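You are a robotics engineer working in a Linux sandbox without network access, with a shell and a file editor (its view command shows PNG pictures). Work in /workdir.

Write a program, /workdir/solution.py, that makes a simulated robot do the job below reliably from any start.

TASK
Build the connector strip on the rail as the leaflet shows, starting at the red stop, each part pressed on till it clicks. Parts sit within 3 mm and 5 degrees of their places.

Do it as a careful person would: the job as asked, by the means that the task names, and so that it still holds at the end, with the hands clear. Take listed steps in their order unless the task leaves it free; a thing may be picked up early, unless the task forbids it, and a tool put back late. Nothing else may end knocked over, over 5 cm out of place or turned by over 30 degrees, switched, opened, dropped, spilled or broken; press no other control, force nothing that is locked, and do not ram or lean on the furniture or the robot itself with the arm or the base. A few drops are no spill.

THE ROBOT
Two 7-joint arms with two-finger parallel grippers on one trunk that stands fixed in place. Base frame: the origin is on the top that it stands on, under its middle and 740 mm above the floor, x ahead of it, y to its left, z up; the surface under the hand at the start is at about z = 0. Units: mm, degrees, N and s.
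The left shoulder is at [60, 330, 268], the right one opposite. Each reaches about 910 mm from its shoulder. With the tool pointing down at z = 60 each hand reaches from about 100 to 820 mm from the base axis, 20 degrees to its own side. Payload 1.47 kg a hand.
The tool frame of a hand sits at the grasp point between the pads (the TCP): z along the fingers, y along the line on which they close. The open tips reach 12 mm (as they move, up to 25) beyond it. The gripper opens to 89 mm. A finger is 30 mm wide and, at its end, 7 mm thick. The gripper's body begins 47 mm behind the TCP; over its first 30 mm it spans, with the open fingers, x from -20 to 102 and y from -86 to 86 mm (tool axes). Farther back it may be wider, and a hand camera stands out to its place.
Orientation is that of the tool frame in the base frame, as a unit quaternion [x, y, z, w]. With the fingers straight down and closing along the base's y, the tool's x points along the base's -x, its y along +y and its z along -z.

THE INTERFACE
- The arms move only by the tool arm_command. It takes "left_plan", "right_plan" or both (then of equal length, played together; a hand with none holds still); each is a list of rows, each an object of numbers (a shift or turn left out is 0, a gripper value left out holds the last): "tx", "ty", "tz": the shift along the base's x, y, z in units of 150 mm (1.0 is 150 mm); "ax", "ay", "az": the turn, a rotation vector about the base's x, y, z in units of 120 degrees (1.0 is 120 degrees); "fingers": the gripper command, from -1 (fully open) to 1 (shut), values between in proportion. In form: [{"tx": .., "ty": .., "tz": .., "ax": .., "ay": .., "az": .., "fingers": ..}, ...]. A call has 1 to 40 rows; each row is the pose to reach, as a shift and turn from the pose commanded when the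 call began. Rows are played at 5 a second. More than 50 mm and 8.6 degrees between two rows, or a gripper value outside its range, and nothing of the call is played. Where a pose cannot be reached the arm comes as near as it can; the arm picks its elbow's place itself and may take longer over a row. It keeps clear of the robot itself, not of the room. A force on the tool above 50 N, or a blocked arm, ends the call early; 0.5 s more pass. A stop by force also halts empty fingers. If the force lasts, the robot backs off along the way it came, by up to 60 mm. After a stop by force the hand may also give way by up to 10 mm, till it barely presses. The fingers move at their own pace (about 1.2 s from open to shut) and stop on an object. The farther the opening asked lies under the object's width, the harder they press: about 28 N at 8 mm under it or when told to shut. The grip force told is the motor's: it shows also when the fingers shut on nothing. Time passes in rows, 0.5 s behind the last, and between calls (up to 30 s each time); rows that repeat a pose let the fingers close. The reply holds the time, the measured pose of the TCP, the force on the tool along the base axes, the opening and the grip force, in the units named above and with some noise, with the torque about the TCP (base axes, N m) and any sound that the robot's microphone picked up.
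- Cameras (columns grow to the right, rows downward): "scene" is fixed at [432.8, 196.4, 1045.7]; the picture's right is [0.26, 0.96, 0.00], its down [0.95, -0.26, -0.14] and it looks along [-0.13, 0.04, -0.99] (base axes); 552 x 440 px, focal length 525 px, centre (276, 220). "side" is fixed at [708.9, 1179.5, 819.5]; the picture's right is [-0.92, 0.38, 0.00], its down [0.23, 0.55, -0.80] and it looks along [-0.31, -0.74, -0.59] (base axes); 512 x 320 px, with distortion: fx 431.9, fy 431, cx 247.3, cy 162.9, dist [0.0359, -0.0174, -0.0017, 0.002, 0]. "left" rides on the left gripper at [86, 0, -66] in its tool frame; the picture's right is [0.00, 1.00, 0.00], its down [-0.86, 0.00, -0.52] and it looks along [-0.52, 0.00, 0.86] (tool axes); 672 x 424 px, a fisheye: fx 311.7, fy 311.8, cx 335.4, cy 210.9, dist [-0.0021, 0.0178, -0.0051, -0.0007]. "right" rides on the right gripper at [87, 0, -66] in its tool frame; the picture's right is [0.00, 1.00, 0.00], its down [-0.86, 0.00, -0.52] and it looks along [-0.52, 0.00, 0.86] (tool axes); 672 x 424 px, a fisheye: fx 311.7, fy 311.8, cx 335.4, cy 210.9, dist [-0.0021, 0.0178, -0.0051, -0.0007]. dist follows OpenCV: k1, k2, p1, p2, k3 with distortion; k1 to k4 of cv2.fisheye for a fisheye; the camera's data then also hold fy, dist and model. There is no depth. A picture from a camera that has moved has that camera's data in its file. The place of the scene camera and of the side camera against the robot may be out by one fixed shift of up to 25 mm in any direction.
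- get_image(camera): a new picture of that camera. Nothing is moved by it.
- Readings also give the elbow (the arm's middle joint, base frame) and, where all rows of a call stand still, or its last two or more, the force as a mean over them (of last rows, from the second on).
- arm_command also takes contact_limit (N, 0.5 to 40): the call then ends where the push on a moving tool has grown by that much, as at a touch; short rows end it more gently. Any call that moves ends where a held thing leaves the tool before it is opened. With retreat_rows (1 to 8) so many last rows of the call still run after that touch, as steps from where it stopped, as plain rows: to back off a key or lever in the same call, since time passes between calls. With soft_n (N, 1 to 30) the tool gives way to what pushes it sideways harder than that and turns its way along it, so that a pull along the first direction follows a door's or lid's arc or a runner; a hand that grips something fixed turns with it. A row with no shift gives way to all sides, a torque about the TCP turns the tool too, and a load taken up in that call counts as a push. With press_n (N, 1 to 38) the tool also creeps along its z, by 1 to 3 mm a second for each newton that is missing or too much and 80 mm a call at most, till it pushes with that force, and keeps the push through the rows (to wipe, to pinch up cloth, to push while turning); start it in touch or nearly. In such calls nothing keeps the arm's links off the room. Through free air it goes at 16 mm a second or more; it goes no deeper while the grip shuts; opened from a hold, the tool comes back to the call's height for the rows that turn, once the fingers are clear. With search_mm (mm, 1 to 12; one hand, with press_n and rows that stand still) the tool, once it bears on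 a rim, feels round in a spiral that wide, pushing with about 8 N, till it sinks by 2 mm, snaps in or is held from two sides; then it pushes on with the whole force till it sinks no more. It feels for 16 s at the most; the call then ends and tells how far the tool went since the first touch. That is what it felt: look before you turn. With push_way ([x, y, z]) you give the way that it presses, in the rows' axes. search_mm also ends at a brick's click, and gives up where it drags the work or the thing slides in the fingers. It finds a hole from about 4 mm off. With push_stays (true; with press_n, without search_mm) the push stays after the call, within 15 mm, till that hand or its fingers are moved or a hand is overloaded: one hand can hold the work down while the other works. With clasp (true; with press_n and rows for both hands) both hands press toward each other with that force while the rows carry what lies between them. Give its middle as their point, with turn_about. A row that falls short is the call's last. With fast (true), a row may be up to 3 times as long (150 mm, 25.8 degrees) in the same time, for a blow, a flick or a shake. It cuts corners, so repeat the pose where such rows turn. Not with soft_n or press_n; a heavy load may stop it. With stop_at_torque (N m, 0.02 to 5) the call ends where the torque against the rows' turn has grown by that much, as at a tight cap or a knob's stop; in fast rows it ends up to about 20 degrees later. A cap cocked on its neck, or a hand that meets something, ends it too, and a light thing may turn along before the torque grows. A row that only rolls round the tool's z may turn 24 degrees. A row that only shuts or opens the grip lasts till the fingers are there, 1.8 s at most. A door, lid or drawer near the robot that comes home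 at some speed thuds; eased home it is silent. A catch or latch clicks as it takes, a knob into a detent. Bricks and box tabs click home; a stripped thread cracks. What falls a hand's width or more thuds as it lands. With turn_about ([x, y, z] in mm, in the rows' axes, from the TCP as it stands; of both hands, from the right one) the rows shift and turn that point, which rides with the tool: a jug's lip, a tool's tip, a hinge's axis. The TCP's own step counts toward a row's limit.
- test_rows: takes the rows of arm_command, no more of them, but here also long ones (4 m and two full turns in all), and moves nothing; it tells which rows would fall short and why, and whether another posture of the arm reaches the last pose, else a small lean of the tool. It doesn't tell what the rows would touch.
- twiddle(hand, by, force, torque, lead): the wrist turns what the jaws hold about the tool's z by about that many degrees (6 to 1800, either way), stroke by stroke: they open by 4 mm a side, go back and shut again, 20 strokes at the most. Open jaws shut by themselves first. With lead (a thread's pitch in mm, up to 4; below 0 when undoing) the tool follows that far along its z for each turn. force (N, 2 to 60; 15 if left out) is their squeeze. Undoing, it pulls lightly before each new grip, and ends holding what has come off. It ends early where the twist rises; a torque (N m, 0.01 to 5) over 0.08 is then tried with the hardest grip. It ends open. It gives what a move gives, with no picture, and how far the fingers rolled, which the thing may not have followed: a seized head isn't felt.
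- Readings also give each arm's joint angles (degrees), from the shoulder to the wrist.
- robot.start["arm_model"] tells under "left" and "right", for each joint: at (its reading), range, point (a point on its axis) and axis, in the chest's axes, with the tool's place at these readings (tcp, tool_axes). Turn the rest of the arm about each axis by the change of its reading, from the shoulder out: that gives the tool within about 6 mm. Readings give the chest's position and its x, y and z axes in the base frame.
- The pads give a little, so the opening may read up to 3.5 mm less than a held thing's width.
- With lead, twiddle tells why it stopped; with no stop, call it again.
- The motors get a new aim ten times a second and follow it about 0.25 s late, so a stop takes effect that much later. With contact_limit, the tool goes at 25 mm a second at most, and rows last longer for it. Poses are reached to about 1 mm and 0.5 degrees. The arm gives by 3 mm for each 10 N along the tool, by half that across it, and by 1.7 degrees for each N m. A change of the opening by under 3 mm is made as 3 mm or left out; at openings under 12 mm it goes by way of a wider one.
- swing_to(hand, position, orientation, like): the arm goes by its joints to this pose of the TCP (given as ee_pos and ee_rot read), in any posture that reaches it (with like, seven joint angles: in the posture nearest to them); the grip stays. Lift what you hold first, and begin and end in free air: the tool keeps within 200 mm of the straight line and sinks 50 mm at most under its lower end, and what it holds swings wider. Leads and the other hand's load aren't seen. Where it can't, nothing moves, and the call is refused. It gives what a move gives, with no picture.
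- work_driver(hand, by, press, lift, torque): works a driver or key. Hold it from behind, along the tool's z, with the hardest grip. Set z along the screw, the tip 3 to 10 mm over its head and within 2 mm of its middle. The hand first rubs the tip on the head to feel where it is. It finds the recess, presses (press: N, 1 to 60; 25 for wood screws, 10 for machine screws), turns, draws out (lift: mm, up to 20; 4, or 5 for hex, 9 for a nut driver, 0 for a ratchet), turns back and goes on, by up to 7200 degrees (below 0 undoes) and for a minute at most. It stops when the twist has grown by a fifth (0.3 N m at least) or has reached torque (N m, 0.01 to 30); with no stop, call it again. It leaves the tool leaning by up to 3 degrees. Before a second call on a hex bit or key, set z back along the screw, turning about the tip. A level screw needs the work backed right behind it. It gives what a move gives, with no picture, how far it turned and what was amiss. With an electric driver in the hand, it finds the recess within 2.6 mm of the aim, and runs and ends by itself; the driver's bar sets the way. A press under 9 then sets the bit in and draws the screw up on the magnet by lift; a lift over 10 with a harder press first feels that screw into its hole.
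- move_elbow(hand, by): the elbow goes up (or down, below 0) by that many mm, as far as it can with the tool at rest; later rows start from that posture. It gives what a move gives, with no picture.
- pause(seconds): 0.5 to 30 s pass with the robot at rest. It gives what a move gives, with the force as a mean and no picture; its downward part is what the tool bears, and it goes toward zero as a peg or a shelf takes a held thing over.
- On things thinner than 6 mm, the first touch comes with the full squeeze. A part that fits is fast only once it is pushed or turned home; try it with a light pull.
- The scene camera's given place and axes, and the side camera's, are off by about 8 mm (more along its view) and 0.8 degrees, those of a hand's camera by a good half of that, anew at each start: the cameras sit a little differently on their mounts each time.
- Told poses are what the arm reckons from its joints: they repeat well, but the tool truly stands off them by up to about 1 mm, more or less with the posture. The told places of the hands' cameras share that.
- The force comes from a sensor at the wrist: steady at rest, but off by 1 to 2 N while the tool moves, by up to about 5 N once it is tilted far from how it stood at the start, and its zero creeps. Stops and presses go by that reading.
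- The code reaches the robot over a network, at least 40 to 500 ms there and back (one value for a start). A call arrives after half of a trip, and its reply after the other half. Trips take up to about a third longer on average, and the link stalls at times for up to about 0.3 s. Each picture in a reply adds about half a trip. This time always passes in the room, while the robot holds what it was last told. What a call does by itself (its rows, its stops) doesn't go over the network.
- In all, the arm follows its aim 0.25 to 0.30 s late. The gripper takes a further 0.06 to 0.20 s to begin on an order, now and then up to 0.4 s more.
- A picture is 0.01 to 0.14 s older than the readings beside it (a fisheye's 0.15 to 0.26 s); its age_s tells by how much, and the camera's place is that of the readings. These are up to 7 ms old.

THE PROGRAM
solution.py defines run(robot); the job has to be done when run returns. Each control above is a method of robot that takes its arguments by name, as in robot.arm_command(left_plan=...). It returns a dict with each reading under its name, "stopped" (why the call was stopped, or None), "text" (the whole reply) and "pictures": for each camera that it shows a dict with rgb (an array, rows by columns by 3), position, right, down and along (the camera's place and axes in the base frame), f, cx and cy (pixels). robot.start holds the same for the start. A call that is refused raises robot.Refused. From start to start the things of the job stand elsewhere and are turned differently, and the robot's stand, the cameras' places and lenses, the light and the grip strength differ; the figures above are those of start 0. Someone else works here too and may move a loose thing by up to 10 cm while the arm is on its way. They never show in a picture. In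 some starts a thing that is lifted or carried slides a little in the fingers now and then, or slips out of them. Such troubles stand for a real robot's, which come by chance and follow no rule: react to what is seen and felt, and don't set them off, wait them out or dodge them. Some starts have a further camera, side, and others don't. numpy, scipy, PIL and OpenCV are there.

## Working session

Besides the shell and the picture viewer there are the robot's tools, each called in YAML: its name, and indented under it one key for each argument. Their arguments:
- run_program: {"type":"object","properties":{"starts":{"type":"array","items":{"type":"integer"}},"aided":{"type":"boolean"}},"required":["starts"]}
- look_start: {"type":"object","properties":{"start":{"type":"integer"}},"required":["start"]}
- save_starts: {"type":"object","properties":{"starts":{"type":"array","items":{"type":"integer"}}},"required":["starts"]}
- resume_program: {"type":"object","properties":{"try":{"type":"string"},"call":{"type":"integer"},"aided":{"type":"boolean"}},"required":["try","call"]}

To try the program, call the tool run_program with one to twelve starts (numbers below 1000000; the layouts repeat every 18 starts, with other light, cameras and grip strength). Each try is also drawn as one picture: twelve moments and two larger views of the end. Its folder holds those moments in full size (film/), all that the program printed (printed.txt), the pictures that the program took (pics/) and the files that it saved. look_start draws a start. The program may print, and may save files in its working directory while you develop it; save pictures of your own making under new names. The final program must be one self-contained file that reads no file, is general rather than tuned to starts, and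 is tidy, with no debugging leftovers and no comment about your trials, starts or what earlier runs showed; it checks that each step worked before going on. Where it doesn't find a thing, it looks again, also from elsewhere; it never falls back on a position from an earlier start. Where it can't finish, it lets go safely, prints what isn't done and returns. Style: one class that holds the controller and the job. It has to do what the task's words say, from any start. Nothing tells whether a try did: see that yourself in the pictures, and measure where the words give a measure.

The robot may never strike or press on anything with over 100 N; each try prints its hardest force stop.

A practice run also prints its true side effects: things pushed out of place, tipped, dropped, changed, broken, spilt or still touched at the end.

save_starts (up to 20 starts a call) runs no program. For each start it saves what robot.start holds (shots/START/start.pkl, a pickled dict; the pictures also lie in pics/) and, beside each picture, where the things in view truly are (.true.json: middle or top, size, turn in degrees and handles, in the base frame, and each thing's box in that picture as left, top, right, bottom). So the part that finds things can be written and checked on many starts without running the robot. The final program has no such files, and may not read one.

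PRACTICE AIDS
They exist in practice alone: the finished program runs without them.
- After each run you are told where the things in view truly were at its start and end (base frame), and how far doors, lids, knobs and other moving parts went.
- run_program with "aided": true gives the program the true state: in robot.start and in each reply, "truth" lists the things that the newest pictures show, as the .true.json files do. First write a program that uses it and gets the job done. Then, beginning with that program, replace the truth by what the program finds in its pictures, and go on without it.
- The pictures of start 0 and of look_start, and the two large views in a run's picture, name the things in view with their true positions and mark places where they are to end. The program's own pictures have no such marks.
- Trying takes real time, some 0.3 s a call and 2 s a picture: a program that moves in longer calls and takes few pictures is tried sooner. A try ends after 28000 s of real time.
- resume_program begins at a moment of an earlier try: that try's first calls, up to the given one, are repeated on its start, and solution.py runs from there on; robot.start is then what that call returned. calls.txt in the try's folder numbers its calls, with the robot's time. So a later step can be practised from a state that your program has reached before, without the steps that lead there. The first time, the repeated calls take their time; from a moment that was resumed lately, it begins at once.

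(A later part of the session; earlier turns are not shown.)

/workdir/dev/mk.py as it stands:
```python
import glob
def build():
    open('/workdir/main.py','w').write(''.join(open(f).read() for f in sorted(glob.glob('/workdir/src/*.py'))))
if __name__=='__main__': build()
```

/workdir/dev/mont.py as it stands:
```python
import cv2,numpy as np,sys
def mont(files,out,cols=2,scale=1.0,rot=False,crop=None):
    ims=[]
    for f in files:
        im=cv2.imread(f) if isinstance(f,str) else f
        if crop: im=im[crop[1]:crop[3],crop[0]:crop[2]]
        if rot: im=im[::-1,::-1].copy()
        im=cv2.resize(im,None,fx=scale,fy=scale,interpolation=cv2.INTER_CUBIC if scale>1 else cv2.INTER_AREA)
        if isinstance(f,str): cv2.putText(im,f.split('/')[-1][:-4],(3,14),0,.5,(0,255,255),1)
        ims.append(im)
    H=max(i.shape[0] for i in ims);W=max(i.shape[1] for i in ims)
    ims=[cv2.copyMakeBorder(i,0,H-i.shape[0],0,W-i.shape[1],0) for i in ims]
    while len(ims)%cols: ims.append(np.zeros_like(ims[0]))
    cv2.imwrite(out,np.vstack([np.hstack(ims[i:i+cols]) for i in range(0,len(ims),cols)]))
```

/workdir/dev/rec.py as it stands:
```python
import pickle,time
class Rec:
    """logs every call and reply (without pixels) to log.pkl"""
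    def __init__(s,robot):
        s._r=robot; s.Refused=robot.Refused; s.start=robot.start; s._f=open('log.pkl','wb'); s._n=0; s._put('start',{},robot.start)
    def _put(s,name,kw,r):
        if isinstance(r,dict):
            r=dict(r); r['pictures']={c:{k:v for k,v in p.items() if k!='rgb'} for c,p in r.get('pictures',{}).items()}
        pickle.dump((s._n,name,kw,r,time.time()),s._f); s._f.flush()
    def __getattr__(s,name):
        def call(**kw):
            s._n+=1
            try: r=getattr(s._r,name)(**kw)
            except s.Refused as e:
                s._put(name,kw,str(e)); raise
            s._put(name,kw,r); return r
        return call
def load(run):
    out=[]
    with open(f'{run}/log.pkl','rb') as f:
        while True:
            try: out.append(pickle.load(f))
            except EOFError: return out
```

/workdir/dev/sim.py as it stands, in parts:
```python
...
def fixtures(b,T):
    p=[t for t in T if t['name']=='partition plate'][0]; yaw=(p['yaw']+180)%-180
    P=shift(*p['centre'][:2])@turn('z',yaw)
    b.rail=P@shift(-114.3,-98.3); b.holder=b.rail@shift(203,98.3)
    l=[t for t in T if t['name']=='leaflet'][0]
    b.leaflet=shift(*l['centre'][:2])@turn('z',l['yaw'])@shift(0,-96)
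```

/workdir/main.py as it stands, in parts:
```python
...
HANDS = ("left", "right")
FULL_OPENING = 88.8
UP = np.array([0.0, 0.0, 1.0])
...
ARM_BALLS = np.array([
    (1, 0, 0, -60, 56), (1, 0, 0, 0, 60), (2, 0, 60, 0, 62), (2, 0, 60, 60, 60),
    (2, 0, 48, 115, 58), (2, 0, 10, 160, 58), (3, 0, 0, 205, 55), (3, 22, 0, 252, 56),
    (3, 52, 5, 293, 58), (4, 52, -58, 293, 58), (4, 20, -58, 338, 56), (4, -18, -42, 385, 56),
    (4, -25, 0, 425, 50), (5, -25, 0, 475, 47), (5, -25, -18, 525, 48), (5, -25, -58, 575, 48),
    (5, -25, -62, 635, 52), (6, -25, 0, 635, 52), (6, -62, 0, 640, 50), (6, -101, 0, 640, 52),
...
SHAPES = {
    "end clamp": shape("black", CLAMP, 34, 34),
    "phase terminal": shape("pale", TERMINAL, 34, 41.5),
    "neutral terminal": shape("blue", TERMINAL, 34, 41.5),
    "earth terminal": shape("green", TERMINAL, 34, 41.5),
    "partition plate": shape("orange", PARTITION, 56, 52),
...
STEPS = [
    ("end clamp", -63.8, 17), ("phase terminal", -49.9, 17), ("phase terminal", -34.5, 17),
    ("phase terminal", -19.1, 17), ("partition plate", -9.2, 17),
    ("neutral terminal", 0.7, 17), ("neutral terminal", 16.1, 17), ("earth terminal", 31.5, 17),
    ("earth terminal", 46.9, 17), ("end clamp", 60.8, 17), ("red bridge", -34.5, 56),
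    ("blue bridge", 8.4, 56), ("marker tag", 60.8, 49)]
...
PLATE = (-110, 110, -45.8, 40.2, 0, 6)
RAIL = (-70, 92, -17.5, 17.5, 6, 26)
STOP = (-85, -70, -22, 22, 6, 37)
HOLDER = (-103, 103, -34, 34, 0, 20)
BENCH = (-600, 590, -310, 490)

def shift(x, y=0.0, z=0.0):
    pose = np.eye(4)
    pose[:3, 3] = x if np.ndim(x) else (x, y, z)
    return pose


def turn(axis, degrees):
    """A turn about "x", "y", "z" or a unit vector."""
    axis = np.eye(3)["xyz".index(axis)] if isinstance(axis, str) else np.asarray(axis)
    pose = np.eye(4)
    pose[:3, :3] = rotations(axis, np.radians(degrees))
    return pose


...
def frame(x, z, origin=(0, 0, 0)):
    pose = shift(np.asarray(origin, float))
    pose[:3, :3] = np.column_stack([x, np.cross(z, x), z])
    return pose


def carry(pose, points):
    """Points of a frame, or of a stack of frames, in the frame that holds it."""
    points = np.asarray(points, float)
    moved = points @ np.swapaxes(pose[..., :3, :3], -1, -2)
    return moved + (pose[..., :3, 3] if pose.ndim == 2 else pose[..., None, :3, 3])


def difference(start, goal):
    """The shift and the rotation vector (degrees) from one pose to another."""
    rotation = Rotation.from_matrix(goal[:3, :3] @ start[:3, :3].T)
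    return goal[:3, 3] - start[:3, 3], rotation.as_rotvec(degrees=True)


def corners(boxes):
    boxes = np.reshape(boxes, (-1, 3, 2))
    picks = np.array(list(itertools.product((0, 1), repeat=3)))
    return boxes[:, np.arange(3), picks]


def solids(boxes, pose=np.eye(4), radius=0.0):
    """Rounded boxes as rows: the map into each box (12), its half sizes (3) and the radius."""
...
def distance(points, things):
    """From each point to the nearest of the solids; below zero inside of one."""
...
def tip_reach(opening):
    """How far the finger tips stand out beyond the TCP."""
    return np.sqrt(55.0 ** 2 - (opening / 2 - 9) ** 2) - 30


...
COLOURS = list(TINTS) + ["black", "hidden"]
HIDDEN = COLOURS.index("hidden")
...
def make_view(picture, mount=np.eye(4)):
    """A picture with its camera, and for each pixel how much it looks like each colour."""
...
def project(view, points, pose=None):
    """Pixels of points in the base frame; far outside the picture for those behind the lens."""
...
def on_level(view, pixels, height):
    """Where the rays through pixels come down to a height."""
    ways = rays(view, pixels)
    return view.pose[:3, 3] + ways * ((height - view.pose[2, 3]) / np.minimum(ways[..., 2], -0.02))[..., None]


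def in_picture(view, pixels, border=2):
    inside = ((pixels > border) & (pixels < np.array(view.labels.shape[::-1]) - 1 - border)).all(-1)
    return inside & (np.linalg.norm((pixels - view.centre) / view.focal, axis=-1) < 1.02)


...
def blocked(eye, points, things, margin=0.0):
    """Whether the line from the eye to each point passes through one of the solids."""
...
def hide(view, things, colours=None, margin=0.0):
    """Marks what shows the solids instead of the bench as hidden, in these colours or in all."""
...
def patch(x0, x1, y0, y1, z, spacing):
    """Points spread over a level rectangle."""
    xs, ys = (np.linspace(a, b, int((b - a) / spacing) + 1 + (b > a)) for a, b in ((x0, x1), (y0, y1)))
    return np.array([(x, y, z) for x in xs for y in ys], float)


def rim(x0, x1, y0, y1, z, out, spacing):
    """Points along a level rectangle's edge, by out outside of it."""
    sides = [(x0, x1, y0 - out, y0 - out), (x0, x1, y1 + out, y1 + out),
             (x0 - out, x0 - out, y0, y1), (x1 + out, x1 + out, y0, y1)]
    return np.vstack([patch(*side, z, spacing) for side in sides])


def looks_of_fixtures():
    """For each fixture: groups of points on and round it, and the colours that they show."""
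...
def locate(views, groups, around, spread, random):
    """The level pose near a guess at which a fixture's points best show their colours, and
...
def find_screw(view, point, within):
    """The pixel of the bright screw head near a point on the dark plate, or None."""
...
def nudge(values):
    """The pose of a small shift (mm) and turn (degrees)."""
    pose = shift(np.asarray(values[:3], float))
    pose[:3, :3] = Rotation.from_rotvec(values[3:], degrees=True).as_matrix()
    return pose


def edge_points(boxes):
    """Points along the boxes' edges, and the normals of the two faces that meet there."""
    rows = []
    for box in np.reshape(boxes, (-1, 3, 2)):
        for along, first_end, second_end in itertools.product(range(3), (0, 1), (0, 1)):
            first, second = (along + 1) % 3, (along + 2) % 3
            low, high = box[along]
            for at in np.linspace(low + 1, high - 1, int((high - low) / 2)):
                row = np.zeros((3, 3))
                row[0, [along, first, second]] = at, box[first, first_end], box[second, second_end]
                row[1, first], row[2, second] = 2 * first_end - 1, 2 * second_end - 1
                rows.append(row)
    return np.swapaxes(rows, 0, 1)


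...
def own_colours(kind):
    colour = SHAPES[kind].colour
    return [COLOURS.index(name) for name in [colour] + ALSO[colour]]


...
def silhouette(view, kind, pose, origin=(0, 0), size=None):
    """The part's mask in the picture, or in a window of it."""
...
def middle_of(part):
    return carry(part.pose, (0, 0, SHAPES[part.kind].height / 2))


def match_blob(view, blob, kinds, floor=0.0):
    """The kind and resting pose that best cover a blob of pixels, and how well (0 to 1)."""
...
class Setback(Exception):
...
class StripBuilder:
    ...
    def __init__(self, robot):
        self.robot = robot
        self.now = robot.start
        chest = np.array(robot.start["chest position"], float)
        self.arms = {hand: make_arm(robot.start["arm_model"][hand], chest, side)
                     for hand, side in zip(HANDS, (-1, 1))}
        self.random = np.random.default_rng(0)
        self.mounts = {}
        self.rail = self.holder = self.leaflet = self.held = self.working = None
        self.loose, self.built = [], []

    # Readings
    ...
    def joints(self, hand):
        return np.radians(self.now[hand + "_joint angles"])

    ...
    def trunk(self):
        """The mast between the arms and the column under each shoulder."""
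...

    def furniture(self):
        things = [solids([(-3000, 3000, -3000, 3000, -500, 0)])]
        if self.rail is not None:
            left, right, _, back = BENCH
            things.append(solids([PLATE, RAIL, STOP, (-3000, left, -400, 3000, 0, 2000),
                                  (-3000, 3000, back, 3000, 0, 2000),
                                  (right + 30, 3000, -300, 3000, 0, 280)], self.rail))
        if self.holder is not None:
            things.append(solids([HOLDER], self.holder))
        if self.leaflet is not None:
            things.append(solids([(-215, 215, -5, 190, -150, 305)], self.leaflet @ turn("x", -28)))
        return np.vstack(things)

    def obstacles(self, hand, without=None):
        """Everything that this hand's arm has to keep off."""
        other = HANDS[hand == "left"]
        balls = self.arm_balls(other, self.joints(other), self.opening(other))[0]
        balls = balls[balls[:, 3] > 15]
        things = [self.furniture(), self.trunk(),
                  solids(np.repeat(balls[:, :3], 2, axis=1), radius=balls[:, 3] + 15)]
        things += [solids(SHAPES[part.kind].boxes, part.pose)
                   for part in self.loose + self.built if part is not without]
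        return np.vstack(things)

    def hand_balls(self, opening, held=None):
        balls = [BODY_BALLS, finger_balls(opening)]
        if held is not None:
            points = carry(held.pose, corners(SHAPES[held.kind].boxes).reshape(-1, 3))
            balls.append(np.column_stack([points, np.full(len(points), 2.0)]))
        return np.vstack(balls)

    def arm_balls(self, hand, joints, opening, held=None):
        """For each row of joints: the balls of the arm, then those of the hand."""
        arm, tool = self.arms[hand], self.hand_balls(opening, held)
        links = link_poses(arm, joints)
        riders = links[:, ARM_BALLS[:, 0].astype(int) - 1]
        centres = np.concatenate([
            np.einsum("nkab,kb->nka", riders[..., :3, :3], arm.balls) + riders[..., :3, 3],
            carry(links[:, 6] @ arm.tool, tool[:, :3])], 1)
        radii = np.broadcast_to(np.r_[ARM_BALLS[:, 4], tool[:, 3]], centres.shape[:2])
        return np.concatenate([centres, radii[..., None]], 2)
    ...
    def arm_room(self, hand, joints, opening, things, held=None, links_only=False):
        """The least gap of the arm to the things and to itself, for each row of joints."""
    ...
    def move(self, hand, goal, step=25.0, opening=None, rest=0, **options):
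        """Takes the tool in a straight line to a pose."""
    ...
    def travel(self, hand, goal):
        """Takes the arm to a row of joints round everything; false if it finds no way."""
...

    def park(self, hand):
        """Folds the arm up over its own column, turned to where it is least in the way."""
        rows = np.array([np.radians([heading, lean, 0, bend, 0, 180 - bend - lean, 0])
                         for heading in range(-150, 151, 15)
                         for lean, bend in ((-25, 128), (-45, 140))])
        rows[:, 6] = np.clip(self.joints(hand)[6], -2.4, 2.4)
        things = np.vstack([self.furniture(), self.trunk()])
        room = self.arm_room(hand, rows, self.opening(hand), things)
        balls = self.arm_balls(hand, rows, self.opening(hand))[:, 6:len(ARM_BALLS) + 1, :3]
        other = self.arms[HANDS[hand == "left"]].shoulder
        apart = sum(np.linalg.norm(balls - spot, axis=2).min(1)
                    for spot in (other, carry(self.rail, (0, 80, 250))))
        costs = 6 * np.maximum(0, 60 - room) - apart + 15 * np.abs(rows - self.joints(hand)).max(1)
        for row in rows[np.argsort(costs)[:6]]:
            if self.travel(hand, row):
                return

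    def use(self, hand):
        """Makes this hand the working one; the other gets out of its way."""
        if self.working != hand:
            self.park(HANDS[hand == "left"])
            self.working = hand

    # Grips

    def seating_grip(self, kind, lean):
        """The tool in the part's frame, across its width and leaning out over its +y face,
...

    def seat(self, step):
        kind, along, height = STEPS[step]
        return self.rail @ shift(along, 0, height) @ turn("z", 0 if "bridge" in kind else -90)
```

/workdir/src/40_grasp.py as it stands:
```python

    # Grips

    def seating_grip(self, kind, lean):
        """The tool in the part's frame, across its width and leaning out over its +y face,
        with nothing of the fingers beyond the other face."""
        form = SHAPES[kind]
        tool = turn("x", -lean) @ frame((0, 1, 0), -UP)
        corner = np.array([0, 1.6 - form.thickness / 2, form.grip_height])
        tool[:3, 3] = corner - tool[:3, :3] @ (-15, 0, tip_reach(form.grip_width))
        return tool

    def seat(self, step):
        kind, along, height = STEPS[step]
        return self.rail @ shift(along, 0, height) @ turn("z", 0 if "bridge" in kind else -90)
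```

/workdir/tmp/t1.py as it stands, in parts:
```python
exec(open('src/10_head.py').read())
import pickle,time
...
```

```bash
cd /workdir; python - <<'E'
import re
s=open('src/30_class.py').read()
s=s.replace('''        self.mounts = {}
        self.rail = self.holder = self.leaflet = self.held = self.working = None
        self.loose, self.built = [], []
''','''        self.mounts, self.rail_by_hand = {}, {}
        self.rail = self.held = self.working = None
        self.fixtures = {}  # the holder's and the leaflet's poses in the rail's frame
        self.loose = []
        self.done = 0  # steps
        self.surveyed = False
''')
s=s.replace(s[s.index('    def furniture(self):'):s.index('    def hand_balls')],'''    def furniture(self):
        """The bench and what stands round it; room for the leaflet while it is not found."""
        things = [solids([(-3000, 3000, -3000, 3000, -500, 0)])]
        if self.rail is not None:
            left, right, _, back = BENCH
            things.append(solids([(-3000, left, -400, 3000, 0, 2000), (-3000, 3000, back, 3000, 0, 2000),
                                  (right + 30, 3000, -300, 3000, 0, 280)], self.rail))
            things.append(self.leaflet() if "leaflet" in self.fixtures
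                          else solids([(left, right, 150, back, 0, 275)], self.rail))
        return np.vstack(things)

    def leaflet(self):
        return solids([(-214, 214, -4, 190, -150, 304)],
                      self.rail @ self.fixtures["leaflet"] @ turn("x", -28))

    def jigs(self):
        """The rail on its plate, with the stop, and the holder."""
        things = [solids([PLATE, RAIL, STOP], self.rail)]
        if "holder" in self.fixtures:
            things.append(solids([HOLDER, HOLDER_LUGS], self.rail @ self.fixtures["holder"]))
        return np.vstack(things)

    def seat(self, step):
        kind, along, height = STEPS[step]
        return self.rail @ shift(along, 0, height) @ turn("z", 0 if "bridge" in kind else -90)

    def strip(self):
        """The parts that are home."""
        return np.vstack([solids(np.zeros((0, 6)))] + [
            solids(SHAPES[STEPS[step][0]].boxes[:2], self.seat(step)) for step in range(self.done)])

    def arm_solids(self, hand, margin):
        balls = self.arm_balls(hand, self.joints(hand), self.opening(hand))[0]
        balls = balls[balls[:, 3] > 8]
        return solids(np.repeat(balls[:, :3], 2, axis=1), radius=balls[:, 3] + margin)

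    def obstacles(self, hand, without=None):
        """Everything that this hand's arm has to keep off."""
        things = [self.furniture(), self.trunk(), self.arm_solids(HANDS[hand == "left"], 15)]
        if self.rail is not None:
            things += [self.jigs(), self.strip()]
        if not self.surveyed:
            things.append(solids([(-3000, 3000, -3000, 3000, 0, 66 if self.fixtures else 280)])
                          if self.rail is None else solids([BENCH + (0, 66)], self.rail))
        things += [solids(SHAPES[part.kind].boxes, part.pose)
                   for part in self.loose if part is not without]
        return np.vstack(things)

''')
s=s.replace("solids([(-3000, 3000, -3000, 3000, 0, 66 if self.fixtures else 280)])\n                          if self.rail is None else solids([BENCH + (0, 66)], self.rail))","solids([(-3000, 3000, -3000, 3000, 0, 66)]))")
s=s.replace(s[s.index('    def park(self'):s.index('    def use(self')],'''    def tucked(self, hand, heading):
        """The joints with which the arm is folded up over its own column."""
        return np.r_[heading, np.radians([-50, 0, 131, 0, 99]), np.clip(self.joints(hand)[6], -2.4, 2.4)]

    def park(self, hand):
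        """Tucks the arm in, turned to where it is least in the way."""
        rows = np.array([self.tucked(hand, heading) for heading in np.radians(range(-150, 151, 15))])
        room = self.arm_room(hand, rows, self.opening(hand), np.vstack([self.furniture(), self.trunk()]))
        balls = self.arm_balls(hand, rows, self.opening(hand))[:, 3:len(ARM_BALLS) + 1, :3]
        other = self.arms[HANDS[hand == "left"]].shoulder
        apart = sum(np.linalg.norm(balls - spot, axis=2).min(1)
                    for spot in (other, carry(self.rail, (0, 80, 250))))
        costs = 6 * np.maximum(0, 70 - room) - apart + 15 * np.abs(rows - self.joints(hand)).max(1)
        for row in rows[np.argsort(costs)[:6]]:
            if np.abs(row - self.joints(hand)).max() < 0.15 or self.travel(hand, row):
                return

''')
s=s.replace('''            self.park(HANDS[hand == "left"])
            self.working = hand
''','''            self.park(HANDS[hand == "left"])
            self.working = hand
        if hand not in self.mounts:
            self.calibrate(hand)
        self.rail = self.rail_by_hand[hand]
''')
open('src/30_class.py','w').write(s)
s=open('src/10_head.py').read()
s=s.replace('BENCH = (','''HOLDER_LUGS = (-118, 118, -9, 9, 0, 5)
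PLATE_SCREWS = np.array([(x, y, 8.2) for x in (-100.2, 100.2) for y in (-35.3, 29.7)])
BENCH = (''')
open('src/10_head.py','w').write(s)
E
cat > src/35_look.py <<'E'

    # Looking

    def picture(self, camera):
        """A new view, in which the robot and the leaflet are hidden."""
        picture = self.robot.get_image(camera=camera)["pictures"][camera]
        view = make_view(picture, self.mounts.get(camera, np.eye(4)))
        things = [self.trunk()] + [self.arm_solids(hand, 4) for hand in HANDS if hand != camera]
        if camera in HANDS:
            opening, tool = self.opening(camera), self.pose(camera)
            half, tip = opening / 2, tip_reach(opening)
            finger = np.array([(-16.5, 16.5, half - 1, half + 10, tip - 22, tip + 1.5),
                               (-17, 17, half - 1, half + 22, tip - 50, tip - 18),
                               (-22, 22, 0, half + 45, -110, tip - 48)])
            things += [solids(finger, tool), solids(finger, tool @ turn("z", 180)),
                       solids([(-45, 45, -65, 65, -140, -50)], tool)]
            links = self.arm_solids(camera, 4)[:12]
            things.append(links[distance(view.pose[:3, 3], links) > 0 * links[:, 0]])
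        if "leaflet" in self.fixtures:
            things.append(self.leaflet())
        view.screens = np.vstack(things)
        hide(view, view.screens)
        return view

    def viewpoints(self, hand, target, ranges, slants):
        """Stations from which this hand's camera has a spot in the clear part of its picture."""
        lens = frame((0, 1, 0), (-0.518, 0, 0.855), (86, 0, -66)) @ turn("x", 10)
        goals = [shift(target) @ turn("z", heading) @ turn("x", 180 - slant) @ turn("z", roll)
                 @ shift(0, 0, -reach) @ np.linalg.inv(lens)
                 for reach in ranges for slant in slants
                 for heading in range(0, 360, 60 if slant else 360) for roll in range(0, 360, 45)]
        things = self.obstacles(hand)
        screens = np.vstack([self.trunk(), self.furniture()[1:]])
        found = self.stations(hand, goals, np.zeros(3), self.opening(hand), things, 22)
        for station in found:
            station.eye = (station.pose @ lens)[:3, 3]
        return [station for station in found
                if not blocked(station.eye, target + UP * 10, screens, 12)]

    def visit(self, stations):
        """Goes to the cheapest of the stations that there is a way to, and returns it."""
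        for station in sorted(stations, key=lambda station: station.cost)[:6]:
            if self.travel(station.hand, station.joints):
                return station
        return None

    def look_at(self, hand, target, ranges, slants=(0, 25)):
        """A view of a spot through this hand's camera; None if the arm cannot get there."""
        if not self.visit(self.viewpoints(hand, target, ranges, slants)):
            return None
        self.act("pause", seconds=0.5)
        return self.picture(hand)

    def find_fixtures(self):
        """Tucks both arms in and finds the rail, the holder and the leaflet roughly."""
        for hand in HANDS:
            self.move(hand, shift(0, 0, max(0, 370 - self.pose(hand)[2, 3])) @ self.pose(hand), 45, FULL_OPENING)
            out = self.pose(hand)[:2, 3] - self.arms[hand].shoulder[:2]
            self.travel(hand, self.tucked(hand, np.arctan2(out[1], out[0]) * self.arms[hand].axes[0, 2]))
        looks = looks_of_fixtures()
        fixed = [(camera, None) for camera in self.robot.start["pictures"] if camera not in HANDS]
        for camera, roll in sorted(fixed) + list(itertools.product(HANDS, (0, 1.2, -1.2, 2.4, -2.4))):
            if roll is not None and not self.travel(camera, np.r_[self.joints(camera)[:6], roll]):
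                continue
            view = self.picture(camera)
            for _ in range(2):
                rail, mark = locate([view], looks["rail"], shift(350), (400, 600, 180), self.random)
                if mark > 0.62:
                    self.rail = rail
                    self.place_fixture("holder", [view], shift(0), (450, 300, 90))
                    self.place_fixture("leaflet", [view], shift(0, 260), (300, 160, 40))
                    return
        raise Setback("the rail was not found")

    def place_fixture(self, name, views, around, spread):
        pose, mark = locate(views, looks_of_fixtures()[name], self.rail @ around, spread, self.random)
        if mark > 0.55:
            self.fixtures[name] = np.linalg.inv(self.rail) @ pose
        return mark > 0.55

    def calibrate(self, hand):
        """Finds how this hand's camera sits on its mount, and the rail's exact place as this
        arm reckons it, from the plate's four screws seen from several sides."""
        view = self.look_at(hand, self.rail[:3, 3], (330,))
        if view is None:
            raise Setback(f"the {hand} hand cannot look at the rail")
        if not self.rail_by_hand:
            self.rail, _ = locate([view], looks_of_fixtures()["rail"], self.rail, (60, 60, 10), self.random)
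        views, visited = [view], []
        stations = self.viewpoints(hand, self.rail[:3, 3], (190, 240), (0, 18, 36))
        for _ in range(8):
            for station in stations:
                novelty = min([np.linalg.norm(station.eye - other.eye) / 50 + np.linalg.norm(
                    difference(station.pose, other.pose)[1]) / 30 for other in visited], default=0)
                station.own = getattr(station, "own", station.cost)
                station.cost = (0.6 * station.own - novelty
                                + 0.3 * np.abs(station.joints - self.joints(hand)).max())
            station = self.visit(stations)
            if station is None:
                break
            visited.append(station)
            self.act("pause", seconds=0.5)
            views.append(self.picture(hand))
            if len(views) >= 5:
                mount, rail, count, miss = adjust_mount(views, self.rail, self.random)
                if count >= 18 and miss < 0.8:
                    self.mounts[hand], self.rail_by_hand[hand] = mount, rail
                    return
        raise Setback(f"the {hand} hand's camera could not be checked on the rail's screws")

    def wanted(self):
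        """The kinds of the parts that are not home yet and whose place is not known."""
        kinds = [step[0] for step in STEPS[self.done:]]
        for part in self.loose + [self.held] * (self.held is not None):
            if part.kind in kinds:
                kinds.remove(part.kind)
        return kinds

    def mask_surroundings(self, view):
        """Hides what could be taken for a loose part: fixtures, the strip, what is off the bench."""
        left, right, front, back = BENCH
        hide(view, self.jigs(), ("pale", "black"), 2)
        hide(view, np.vstack([solids([STOP], self.rail), self.strip()]), margin=2)
        hide(view, solids([(-9e4, left + 25, -9e4, 9e4, -9, 1), (right - 25, 9e4, -9e4, 9e4, -9, 1),
                           (-9e4, 9e4, -9e4, front + 15, -9, 1), (-9e4, 9e4, back - 25, 9e4, -9, 1)],
                          self.rail))
        if self.held is not None:
            hide(view, solids(SHAPES[self.held.kind].boxes, self.pose(self.working) @ self.held.pose),
                 margin=5)

    def agreement(self, view, kind, pose):
        """How much of a part at this pose would show, and how much of that has its colours."""
        pixels = project(view, carry(pose, corners(SHAPES[kind].boxes).reshape(-1, 3)))
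        if not in_picture(view, pixels).all():
            return 0.0, 0.0
        labels = view.labels[silhouette(view, kind, pose)]
        shown = labels[labels != HIDDEN]
        return len(shown) / max(len(labels), 1), np.isin(shown, own_colours(kind)).sum() / max(len(shown), 1)

    def notice(self, view):
        """Brings the list of loose parts up to date with what this view shows."""
        self.mask_surroundings(view)
        eye, explained = view.pose[:3, 3], np.zeros(view.labels.shape, np.uint8)
        for part in list(self.loose):
            shown, agrees = self.agreement(view, part.kind, part.pose)
            reach = np.linalg.norm(middle_of(part) - eye)
            others = [solids(SHAPES[other.kind].boxes, other.pose) for other in self.loose if other is not part]
            behind = bool(others) and blocked(eye, middle_of(part), np.vstack(others), 8)
            if shown > 0.6 and agrees < 0.55 and reach < 520 and not behind:
                self.loose.remove(part)
            elif shown < 0.85 or agrees > 0.7 and reach > 0.6 * part.reach:
                explained |= silhouette(view, part.kind, part.pose)
        explained = cv2.dilate(explained, np.ones((5, 5), np.uint8)) > 0
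        kinds = {step[0] for step in STEPS[self.done:]}
        for colour in sorted({SHAPES[kind].colour for kind in kinds}):
            same = sorted(kind for kind in kinds if SHAPES[kind].colour == colour)
            own = (view.labels == COLOURS.index(colour)) & ~explained
            own = cv2.morphologyEx(own.astype(np.uint8), cv2.MORPH_OPEN, np.ones((3, 3), np.uint8))
            count, blobs, sizes, centres = cv2.connectedComponentsWithStats(own)
            for number in range(1, count):
                spot = on_level(view, centres[number], 10)
                reach = np.linalg.norm(spot - eye)
                area = sizes[number, cv2.CC_STAT_AREA] * (reach / view.focal[0]) ** 2
                if not 170 < area < 6000 or reach > 560 or eye[2] < 0.5 * reach:
                    continue
                blob = blobs == number
                blob |= (cv2.dilate(blob.astype(np.uint8), np.ones((3, 3), np.uint8),
                                    iterations=int(13 * view.focal[0] / reach)) > 0
                         ) & np.isin(view.labels, own_colours(same[0])[1:]) & ~explained
                part = match_blob(view, blob, same)
                if part and part.mark > 0.68 and self.agreement(view, part.kind, part.pose)[0] > 0.6:
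                    part.reach = reach
                    self.record(part)

    def record(self, part):
        """Adds a part to the list, in place of what was thought to lie there."""
        self.loose = [other for other in self.loose
                      if np.linalg.norm(middle_of(other) - middle_of(part))
                      > (24 if SHAPES[other.kind].colour == SHAPES[part.kind].colour else 10)] + [part]
        same = [other for other in self.loose if other.kind == part.kind]
        if len(same) > [step[0] for step in STEPS[self.done:]].count(part.kind):
            self.loose.remove(max(same, key=lambda other: other.reach / 1000 - other.mark
                                  - 0.15 * (other is part)))

    def survey(self, near):
        """Looks over the bench, from a spot outward, till every part is accounted for."""
        cells = carry(self.rail, patch(-500, 500, -260, 400, 0, 55))
        cells = cells[distance(cells + UP * 10, np.vstack([self.furniture()[1:], self.trunk()])) > 12]
        for ranges, slants in (((340,), (0, 22)), ((230,), (20, 40))):
            unseen = np.ones(len(cells), bool)
            while self.wanted() and unseen.any():
                costs = np.linalg.norm(cells - near, axis=1) + 1e6 * ~unseen
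                cell = costs.argmin()
                crowd = unseen & (np.linalg.norm(cells - cells[cell], axis=1) < 170)
                target, view = cells[crowd].mean(0) if crowd.sum() > 3 else cells[cell], None
                for hand in sorted(HANDS, key=lambda hand: hand != self.working):
                    if view is None and self.viewpoints(hand, target, ranges, slants):
                        self.use(hand)
                        view = self.look_at(hand, target, ranges, slants)
                unseen &= np.linalg.norm(cells - cells[cell], axis=1) > 60
                if view is not None:
                    self.notice(view)
                    around = cells[:, None] + rim(0, 0, 0, 0, 8, 30, 1)
                    clear = in_picture(view, project(view, around)).all(1)
                    clear &= ~blocked(view.pose[:3, 3], around, view.screens).any(1)
                    unseen &= ~(clear & (np.linalg.norm(cells - view.pose[:3, 3], axis=1) < 1.35 * ranges[0]))
        self.surveyed = True
E
python - <<'E'
s=open('/workdir/src/20_vision.py').read()
s=s.replace('''def edge_points(boxes):''','''def adjust_mount(views, rail, random):
    """The camera's offset on its mount and the rail's pose that fit the plate's screws in all
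    views; also the number of screws that were used and their mean miss in pixels."""
    guesses = [locate([view], looks_of_fixtures()["rail"], rail, (25, 25, 5), random)[0] for view in views]
    values, within = np.zeros(10), 9

    def poses(values):
        return nudge(values[:6]), rail @ nudge(np.r_[values[6:9], 0, 0, values[9]])

    def misses(values):
        mount, plate = poses(values)
        screws = carry(plate, PLATE_SCREWS)
        return np.concatenate([project(view, screws[at], view.told @ mount) - pixel
                               for view, at, pixel in seen] + [values[:6] / (20, 20, 20, 4, 4, 4)])

    for _ in range(2):
        seen = [(view, at, find_screw(view, screw, within)) for view, guess in zip(views, guesses)
                for at, screw in enumerate(carry(guess, PLATE_SCREWS))]
        seen = [entry for entry in seen if entry[2] is not None]
        if len(seen) < 10:
            return np.eye(4), rail, 0, 0.0
        result = least_squares(misses, values, loss="cauchy")
        values, within = result.x, 3
        guesses = [view.pose @ np.linalg.inv(view.told @ poses(values)[0]) @ poses(values)[1] for view in views]
    errors = np.linalg.norm(result.fun[:-6].reshape(-1, 2), axis=1)
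    return *poses(values), (errors < 2).sum(), np.minimum(errors, 2).mean()


def edge_points(boxes):''')
open('/workdir/src/20_vision.py','w').write(s)
s=open('/workdir/src/40_grasp.py').read()
s=s[:s.index('\n    def seat(self')]
open('/workdir/src/40_grasp.py','w').write(s)
E
python dev/mk.py
cat > dev/dbg.py <<'E'
"""development wrapper: logs calls, prints a trace, and draws what was found"""
import sys,time,pickle; sys.path[:0]=['/workdir','/workdir/dev']
import main; from main import *
from rec import Rec
np.set_printoptions(precision=2,suppress=True,linewidth=190)
def P(T):
    return '%s rv%s'%(np.round(T[:3,3],1),np.round(Rotation.from_matrix(T[:3,:3]).as_rotvec(degrees=True),1))
def extra(r):
    return [l for l in r['text'].split('\n') if not l.startswith(('left_','right_','chest','time_s','left joints','right joints'))]
class Dbg(StripBuilder):
    def __init__(s,robot): super().__init__(Rec(robot)); s.t0=time.time()
    def say(s,*a): print('[%d t%.0f r%.0f]'%(s.robot._n,s.now['time_s'],time.time()-s.t0),*a)
    def act(s,control,**kw):
        ok=super().act(control,**kw); e=extra(s.now)
        if e and control!='pause': s.say(control,e)
        return ok
    def calibrate(s,h):
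        super().calibrate(h); s.say('calibrated',h,P(s.mounts[h]),'rail',P(s.rail_by_hand[h]))
    def show(s):
        for p in s.loose: s.say('  ',p.kind,middle_of(p).round(1),'u',p.pose[:3,2].round(2),'mark %.2f reach %.0f'%(p.mark,p.reach))
    def dump(s,name):
        pickle.dump({k:v for k,v in s.__dict__.items() if k not in('robot','now')},open(name+'.pkl','wb'))
_adj=main.adjust_mount
def adj(*a):
    r=_adj(*a); print('   adjust',P(r[0]),r[2],'%.2f'%r[3]); return r
main.adjust_mount=adj
_loc=main.locate
def loc(v,g,a,sp,r):
    o=_loc(v,g,a,sp,r)
    if sp[0]>25: print('   locate',sp,P(o[0]),'%.2f'%o[1])
    return o
main.locate=loc
E
cat > solution.py <<'E'
import sys; sys.path.insert(0,'/workdir/dev')
from dbg import *
def run(robot):
    b=Dbg(robot); b.find_fixtures(); b.say({k:P(v) for k,v in b.fixtures.items()})
    b.use('left'); b.survey(b.rail[:3,3]); b.show(); b.say(b.wanted())
    H=b.rail@b.fixtures['holder']
    b.use('right')
    for sl in((0,),(30,)): b.look_at('right',H[:3,3]+UP*20,(190,),sl); b.say('holder view')
    b.dump('state')
E
```

```text
(no output)
```

run_program:
  starts: [1,10,5]

```text
start 1: the program crashed; ended at 39 s after 30 calls; force stops 0; side effects: none; picture: runs/008_start1/film.png
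truly, at the start (base frame, mm): end clamp middle [380.0, -171.0, 6.0], turned -80.0 degrees; phase terminal middle [362.0, 132.0, 8.0], turned -177.0 degrees; phase terminal middle [288.0, 4.0, 8.0], turned 129.0 degrees; phase terminal middle [185.0, 231.0, 8.0], turned 136.0 degrees; partition plate middle [293.0, -215.0, 34.0], turned -90.0 degrees; neutral terminal middle [92.0, -445.0, 8.0], turned -119.0 degrees; neutral terminal middle [105.0, 3.0, 8.0], turned -10.0 degrees; earth terminal middle [187.0, 138.0, 8.0], turned 61.0 degrees; earth terminal middle [366.0, -446.0, 8.0], turned -31.0 degrees; end clamp middle [335.0, -99.0, 6.0], turned 13.0 degrees; plug-in bridge middle [369.0, -238.0, 4.0], turned 17.0 degrees; plug-in bridge middle [263.0, -142.0, 4.0], turned -142.0 degrees; marker tag middle [360.0, -365.0, 6.0], turned 158.0 degrees; leaflet middle [532.0, -34.0, 133.0], turned -88.0 degrees
truly, at the end (base frame, mm): end clamp middle [380.0, -171.0, 6.0], turned -80.0 degrees; phase terminal middle [362.0, 132.0, 8.0], turned -177.0 degrees; phase terminal middle [288.0, 4.0, 8.0], turned 129.0 degrees; phase terminal middle [185.0, 231.0, 8.0], turned 136.0 degrees; partition plate middle [293.0, -215.0, 34.0], turned -90.0 degrees; neutral terminal middle [92.0, -445.0, 8.0], turned -119.0 degrees; neutral terminal middle [105.0, 3.0, 8.0], turned -10.0 degrees; earth terminal middle [187.0, 138.0, 8.0], turned 61.0 degrees; earth terminal middle [366.0, -446.0, 8.0], turned -31.0 degrees; end clamp middle [335.0, -99.0, 6.0], turned 13.0 degrees; plug-in bridge middle [369.0, -238.0, 4.0], turned 17.0 degrees; plug-in bridge middle [263.0, -142.0, 4.0], turned -142.0 degrees; marker tag middle [360.0, -365.0, 6.0], turned 158.0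 degrees; leaflet middle [532.0, -34.0, 133.0], turned -88.0 degrees
   locate (400, 600, 180) [197.5 -82.5   0. ] rv[ -0.   -0.  -90.2] 0.77
   locate (450, 300, 90) [197.1 -84.2   0. ] rv[  0.   0. -90.] 0.92
   locate (300, 160, 40) [441.3 -14.8   0. ] rv[  0.    0.  -89.4] 0.93
[5 t6 r6] {'holder': '[ 1.7 -0.4  0. ] rv[0.  0.  0.2]', 'leaflet': '[-68.7 243.6   0. ] rv[0.  0.  0.8]'}
   locate (60, 60, 10) [191.1 -98.9   0. ] rv[ -0.   -0.  -90.4] 0.96
   adjust [-2.5  1.8  7.9] rv[-0.1  0.5  0.2] 14 0.38
   adjust [-2.5  1.7  8. ] rv[-0.1  0.5  0.2] 17 0.35
   adjust [-2.5  1.7  8. ] rv[-0.1  0.5  0.2] 20 0.31
[27 t35 r39] calibrated left [-2.5  1.7  8. ] rv[-0.1  0.5  0.2] rail [ 195.  -100.     0.8] rv[  0.    0.  -89.7]
Traceback (most recent call last):
  File "solution.py", line 5, in run
    b.use('left'); b.survey(b.rail[:3,3]); b.show(); b.say(b.wanted())
                   ~~~~~~~~^^^^^^^^^^^^^^
  File "/workdir/main.py", line 1140, in survey
    self.notice(view)
    ~~~~~~~~~~~^^^^^^
  File "/workdir/main.py", line 1108, in notice
    part = match_blob(view, blob, same)
  File "/workdir/main.py", line 616, in match_blob
    for way, rest in enumerate(resting_poses(kind)):
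                               ~~~~~~~~~~~~~^^^^^^
  File "/workdir/main.py", line 588, in resting_poses
    turns += [np.eye(4)] * (form.width >= 50)
             ~~~~~~~~~~~~^~~~~~~~~~~~~~~~~~~~
TypeError: can't multiply sequence by non-int of type 'numpy.bool'

start 10: the program crashed; ended at 6 s after 4 calls; force stops 0; side effects: none; picture: runs/008_start10/film.png
truly, at the start (base frame, mm): end clamp middle [335.0, 52.0, 6.0], turned 0.0 degrees; phase terminal middle [486.0, 325.0, 8.0], turned -67.0 degrees; phase terminal middle [217.0, 286.0, 8.0], turned -146.0 degrees; phase terminal middle [285.0, 351.0, 8.0], turned -96.0 degrees; partition plate middle [197.0, -6.0, 34.0], turned -135.0 degrees; neutral terminal middle [413.0, 99.0, 8.0], turned 121.0 degrees; neutral terminal middle [255.0, 30.0, 8.0], turned 17.0 degrees; earth terminal middle [421.0, 245.0, 8.0], turned 95.0 degrees; earth terminal middle [-70.0, 83.0, 8.0], turned -68.0 degrees; end clamp middle [8.0, 145.0, 6.0], turned 97.0 degrees; plug-in bridge middle [118.0, 159.0, 4.0], turned 156.0 degrees; plug-in bridge middle [341.0, 170.0, 4.0], turned 48.0 degrees; marker tag middle [136.0, 49.0, 9.0], turned -132.0 degrees; leaflet middle [496.0, -77.0, 133.0], turned -125.0 degrees
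truly, at the end (base frame, mm): end clamp middle [335.0, 52.0, 6.0], turned 0.0 degrees; phase terminal middle [486.0, 325.0, 8.0], turned -67.0 degrees; phase terminal middle [217.0, 286.0, 8.0], turned -146.0 degrees; phase terminal middle [285.0, 351.0, 8.0], turned -96.0 degrees; partition plate middle [197.0, -6.0, 34.0], turned -135.0 degrees; neutral terminal middle [413.0, 99.0, 8.0], turned 121.0 degrees; neutral terminal middle [255.0, 30.0, 8.0], turned 17.0 degrees; earth terminal middle [421.0, 245.0, 8.0], turned 95.0 degrees; earth terminal middle [-70.0, 83.0, 8.0], turned -68.0 degrees; end clamp middle [8.0, 145.0, 6.0], turned 97.0 degrees; plug-in bridge middle [118.0, 159.0, 4.0], turned 156.0 degrees; plug-in bridge middle [341.0, 170.0, 4.0], turned 48.0 degrees; marker tag middle [136.0, 49.0, 9.0], turned -132.0 degrees; leaflet middle [496.0, -77.0, 133.0], turned -125.0 degrees
[4 t6 r5] swing_to ['the right forearm leant on something, up to 33 N', 'hardest press of base, trunk or arm so far: 31 N', 'stops so far: 1', 'stopped (right hand): the arm was blocked (forearm on something outside); the commanded pose is now the measured one']
Traceback (most recent call last):
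  File "solution.py", line 4, in run
    b=Dbg(robot); b.find_fixtures(); b.say({k:P(v) for k,v in b.fixtures.items()})
                  ~~~~~~~~~~~~~~~^^
  File "/workdir/main.py", line 997, in find_fixtures
    self.travel(hand, self.tucked(hand, np.arctan2(out[1], out[0]) * self.arms[hand].axes[0, 2]))
    ~~~~~~~~~~~^^^^^^^^^^^^^^^^^^^^^^^^^^^^^^^^^^^^^^^^^^^^^^^^^^^^^^^^^^^^^^^^^^^^^^^^^^^^^^^^^^
  File "/workdir/main.py", line 909, in travel
    self.swing(hand, joints)
    ~~~~~~~~~~^^^^^^^^^^^^^^
  File "/workdir/main.py", line 902, in swing
    raise Setback("the arm was stopped on its way")
main.Setback: the arm was stopped on its way

start 5: the program crashed; ended at 48 s after 30 calls; force stops 0; side effects: none; picture: runs/008_start5/film.png
truly, at the start (base frame, mm): end clamp middle [308.0, 506.0, 6.0], turned 139.0 degrees; phase terminal middle [11.0, 134.0, 8.0], turned 168.0 degrees; phase terminal middle [373.0, 385.0, 8.0], turned -179.0 degrees; phase terminal middle [278.0, 354.0, 8.0], turned -30.0 degrees; partition plate middle [293.0, 85.0, 34.0], turned -90.0 degrees; neutral terminal middle [375.0, -82.0, 8.0], turned 128.0 degrees; neutral terminal middle [222.0, 496.0, 8.0], turned -68.0 degrees; earth terminal middle [369.0, 215.0, 8.0], turned -95.0 degrees; earth terminal middle [138.0, 234.0, 26.0], turned 174.0 degrees; end clamp middle [376.0, -195.0, 6.0], turned 15.0 degrees; plug-in bridge middle [261.0, 192.0, 4.0], turned 45.0 degrees; plug-in bridge middle [86.0, 106.0, 4.0], turned 159.0 degrees; marker tag middle [154.0, -149.0, 6.0], turned 71.0 degrees; leaflet middle [545.0, 132.0, 133.0], turned -85.0 degrees
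truly, at the end (base frame, mm): end clamp middle [308.0, 506.0, 6.0], turned 139.0 degrees; phase terminal middle [11.0, 134.0, 8.0], turned 168.0 degrees; phase terminal middle [373.0, 385.0, 8.0], turned -179.0 degrees; phase terminal middle [278.0, 354.0, 8.0], turned -30.0 degrees; partition plate middle [293.0, 85.0, 34.0], turned -90.0 degrees; neutral terminal middle [375.0, -82.0, 8.0], turned 128.0 degrees; neutral terminal middle [222.0, 496.0, 8.0], turned -68.0 degrees; earth terminal middle [369.0, 215.0, 8.0], turned -95.0 degrees; earth terminal middle [138.0, 234.0, 26.0], turned 174.0 degrees; end clamp middle [376.0, -195.0, 6.0], turned 15.0 degrees; plug-in bridge middle [261.0, 192.0, 4.0], turned 45.0 degrees; plug-in bridge middle [86.0, 106.0, 4.0], turned 159.0 degrees; marker tag middle [154.0, -149.0, 6.0], turned 71.0 degrees; leaflet middle [545.0, 132.0, 133.0], turned -85.0 degrees
   locate (400, 600, 180) [187.2 180.6   0. ] rv[  0.    0.  -89.8] 0.71
   locate (450, 300, 90) [286.4 -22.1   0. ] rv[ -0.   -0.  -90.7] 0.96
   locate (300, 160, 40) [445.  103.3   0. ] rv[  0.    0.  -85.5] 1.00
[5 t6 r6] {'holder': '[202.9  98.7   0. ] rv[ 0.   0.  -0.9]', 'leaflet': '[ 78.  257.5   0. ] rv[0.  0.  4.3]'}
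   locate (60, 60, 10) [196.4 201.    0. ] rv[  0.    0.  -89.5] 0.91
   adjust [-1.5 -3.2  3.9] rv[-0.1 -0.4  0.2] 18 0.25
[24 t36 r35] calibrated left [-1.5 -3.2  3.9] rv[-0.1 -0.4  0.2] rail [196.  199.6   0.8] rv[  0.    0.  -89.8]
Traceback (most recent call last):
  File "solution.py", line 5, in run
    b.use('left'); b.survey(b.rail[:3,3]); b.show(); b.say(b.wanted())
                   ~~~~~~~~^^^^^^^^^^^^^^
  File "/workdir/main.py", line 1140, in survey
    self.notice(view)
    ~~~~~~~~~~~^^^^^^
  File "/workdir/main.py", line 1108, in notice
    part = match_blob(view, blob, same)
  File "/workdir/main.py", line 616, in match_blob
    for way, rest in enumerate(resting_poses(kind)):
                               ~~~~~~~~~~~~~^^^^^^
  File "/workdir/main.py", line 588, in resting_poses
    turns += [np.eye(4)] * (form.width >= 50)
             ~~~~~~~~~~~~^~~~~~~~~~~~~~~~~~~~
TypeError: can't multiply sequence by non-int of type 'numpy.bool'
```

```bash
cd /workdir; wc -l src/*.py; python - <<'E'
import sys; sys.path[:0]=['dev']
from rec import load
from mont import *
import glob
for n,name,kw,r,t in load('runs/008_start10'):
    print(n,name,kw.get('hand'),np.round(kw.get('like',[])),r['right_joint angles'],r['right_ee_pos'],r['right_elbow'])
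fs=sorted(glob.glob('runs/008_start10/film/*')); print(fs)
mont([fs[0],fs[-1],'shots/10/pics/000_side.png','shots/10/pics/000_right.png'],'tmp/a.png',2,1)
E
```

```text
  255 src/10_head.py
  375 src/20_vision.py
  308 src/30_class.py
  207 src/35_look.py
   11 src/40_grasp.py
 1156 total
0 start None [] [42.2, 2.0, 5.5, 102.8, -0.2, 75.3, -132.3] [390.4, 31.1, 300.1] [103.1, -284.1, 558.9]
1 arm_command None [] [42.2, 2.0, 5.5, 102.8, -0.2, 75.3, -132.3] [390.4, 31.1, 300.0] [103.1, -284.1, 558.9]
2 swing_to left [-11. -50.   0. 131.   0.  99. 138.] [42.2, 2.0, 5.5, 102.8, -0.2, 75.3, -132.3] [390.3, 31.3, 300.0] [103.1, -284.1, 558.9]
3 arm_command None [] [41.8, 2.8, 6.0, 90.4, -0.3, 86.8, -132.2] [389.9, 31.0, 369.6] [106.2, -281.8, 558.1]
4 swing_to right [  48.  -50.    0.  131.    0.   99. -132.] [44.4, -48.0, 2.1, 129.5, 1.0, 98.2, -133.6] [209.3, -165.7, 383.3] [-72.0, -455.8, 503.0]
['runs/008_start10/film/00_0s.png', 'runs/008_start10/film/01_0s.png', 'runs/008_start10/film/02_0s.png', 'runs/008_start10/film/03_6s.png', 'runs/008_start10/film/04_6s.png', 'runs/008_start10/film/05_6s.png', 'runs/008_start10/film/06_6s.png', 'runs/008_start10/film/07_6s.png', 'runs/008_start10/film/08_6s.png', 'runs/008_start10/film/09_6s.png', 'runs/008_start10/film/10_6s.png', 'runs/008_start10/film/11_6s.png']
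```

View /workdir/tmp/a.png

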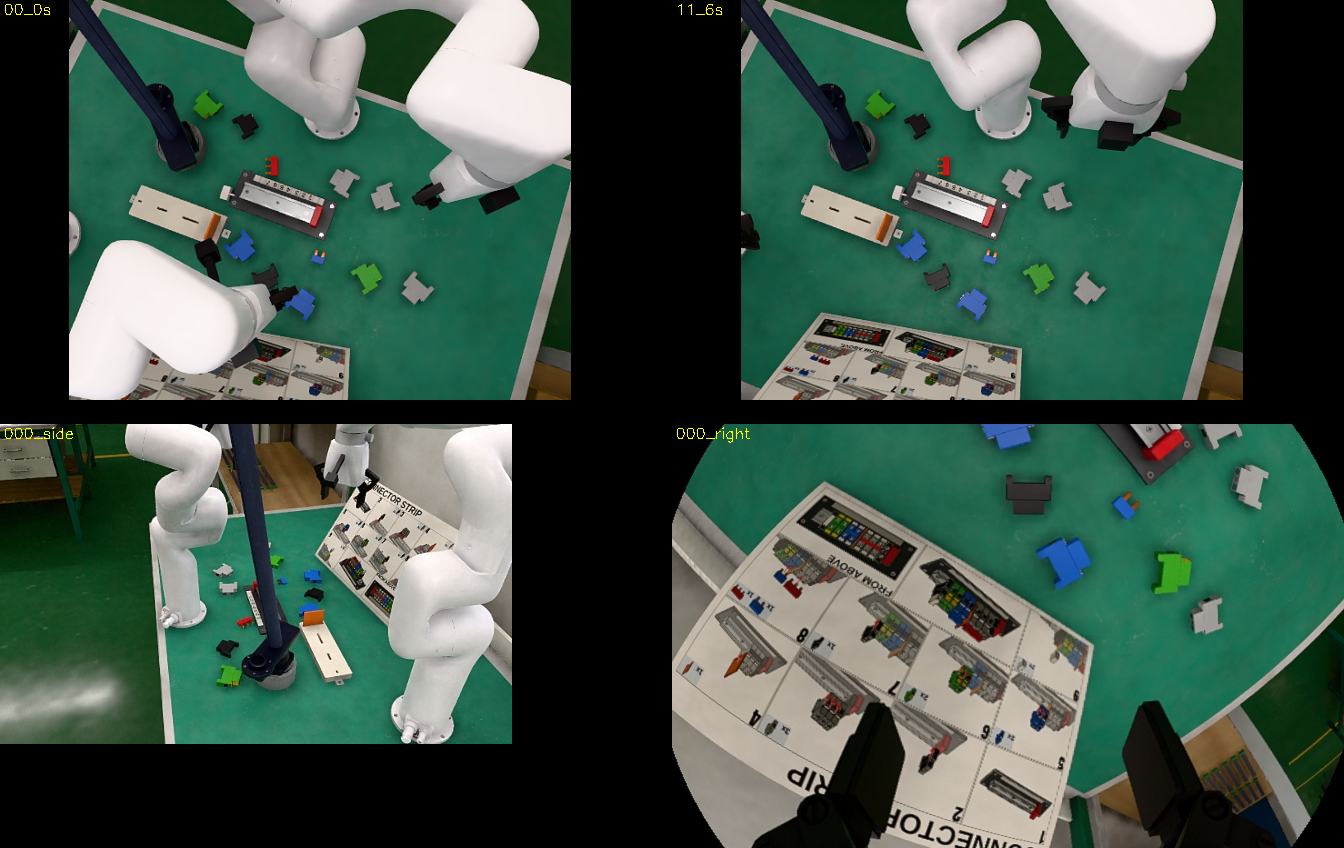

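```bash
cd /workdir; python - <<'E'
import sys,glob; sys.path[:0]=['dev']
from mont import *
import json
fs=sorted(glob.glob('shots/*/pics/000_side.png'),key=lambda f:int(f.split('/')[1]))
for f in fs: print(f.split('/')[1],np.round(json.load(open(f[:-4]+'.json'))['position']),end='; ')
mont(fs[:12],'tmp/a.png',3,.88)
E
```

```text
0 [ 709. 1180.  820.]; 1 [431. 503. 732.]; 2 [509. 857. 677.]; 3 [-631. -146.  976.]; 4 [ 920. 1484. 1053.]; 5 [-410. 1327. 1110.]; 6 [546. 541. 599.]; 7 [-135. -159.  823.]; 8 [ 379. -452.  706.]; 9 [922. 445. 652.]; 10 [-640. -345.  799.]; 11 [-242.  190.  894.]; 12 [ -55. -311.  847.]; 13 [-462. 1372.  989.]; 14 [  326. -1003.   977.]; 15 [377. 814. 863.]; 16 [ 423. 1160. 1023.]; 17 [-402.  969.  938.]; 18 [535. 921. 653.]; 19 [-293.  297.  803.]; 20 [618. 791. 690.]; 37 [-161.  352.  841.]; 55 [378. 538. 714.]; 1001 [414. 564. 637.]; 
```

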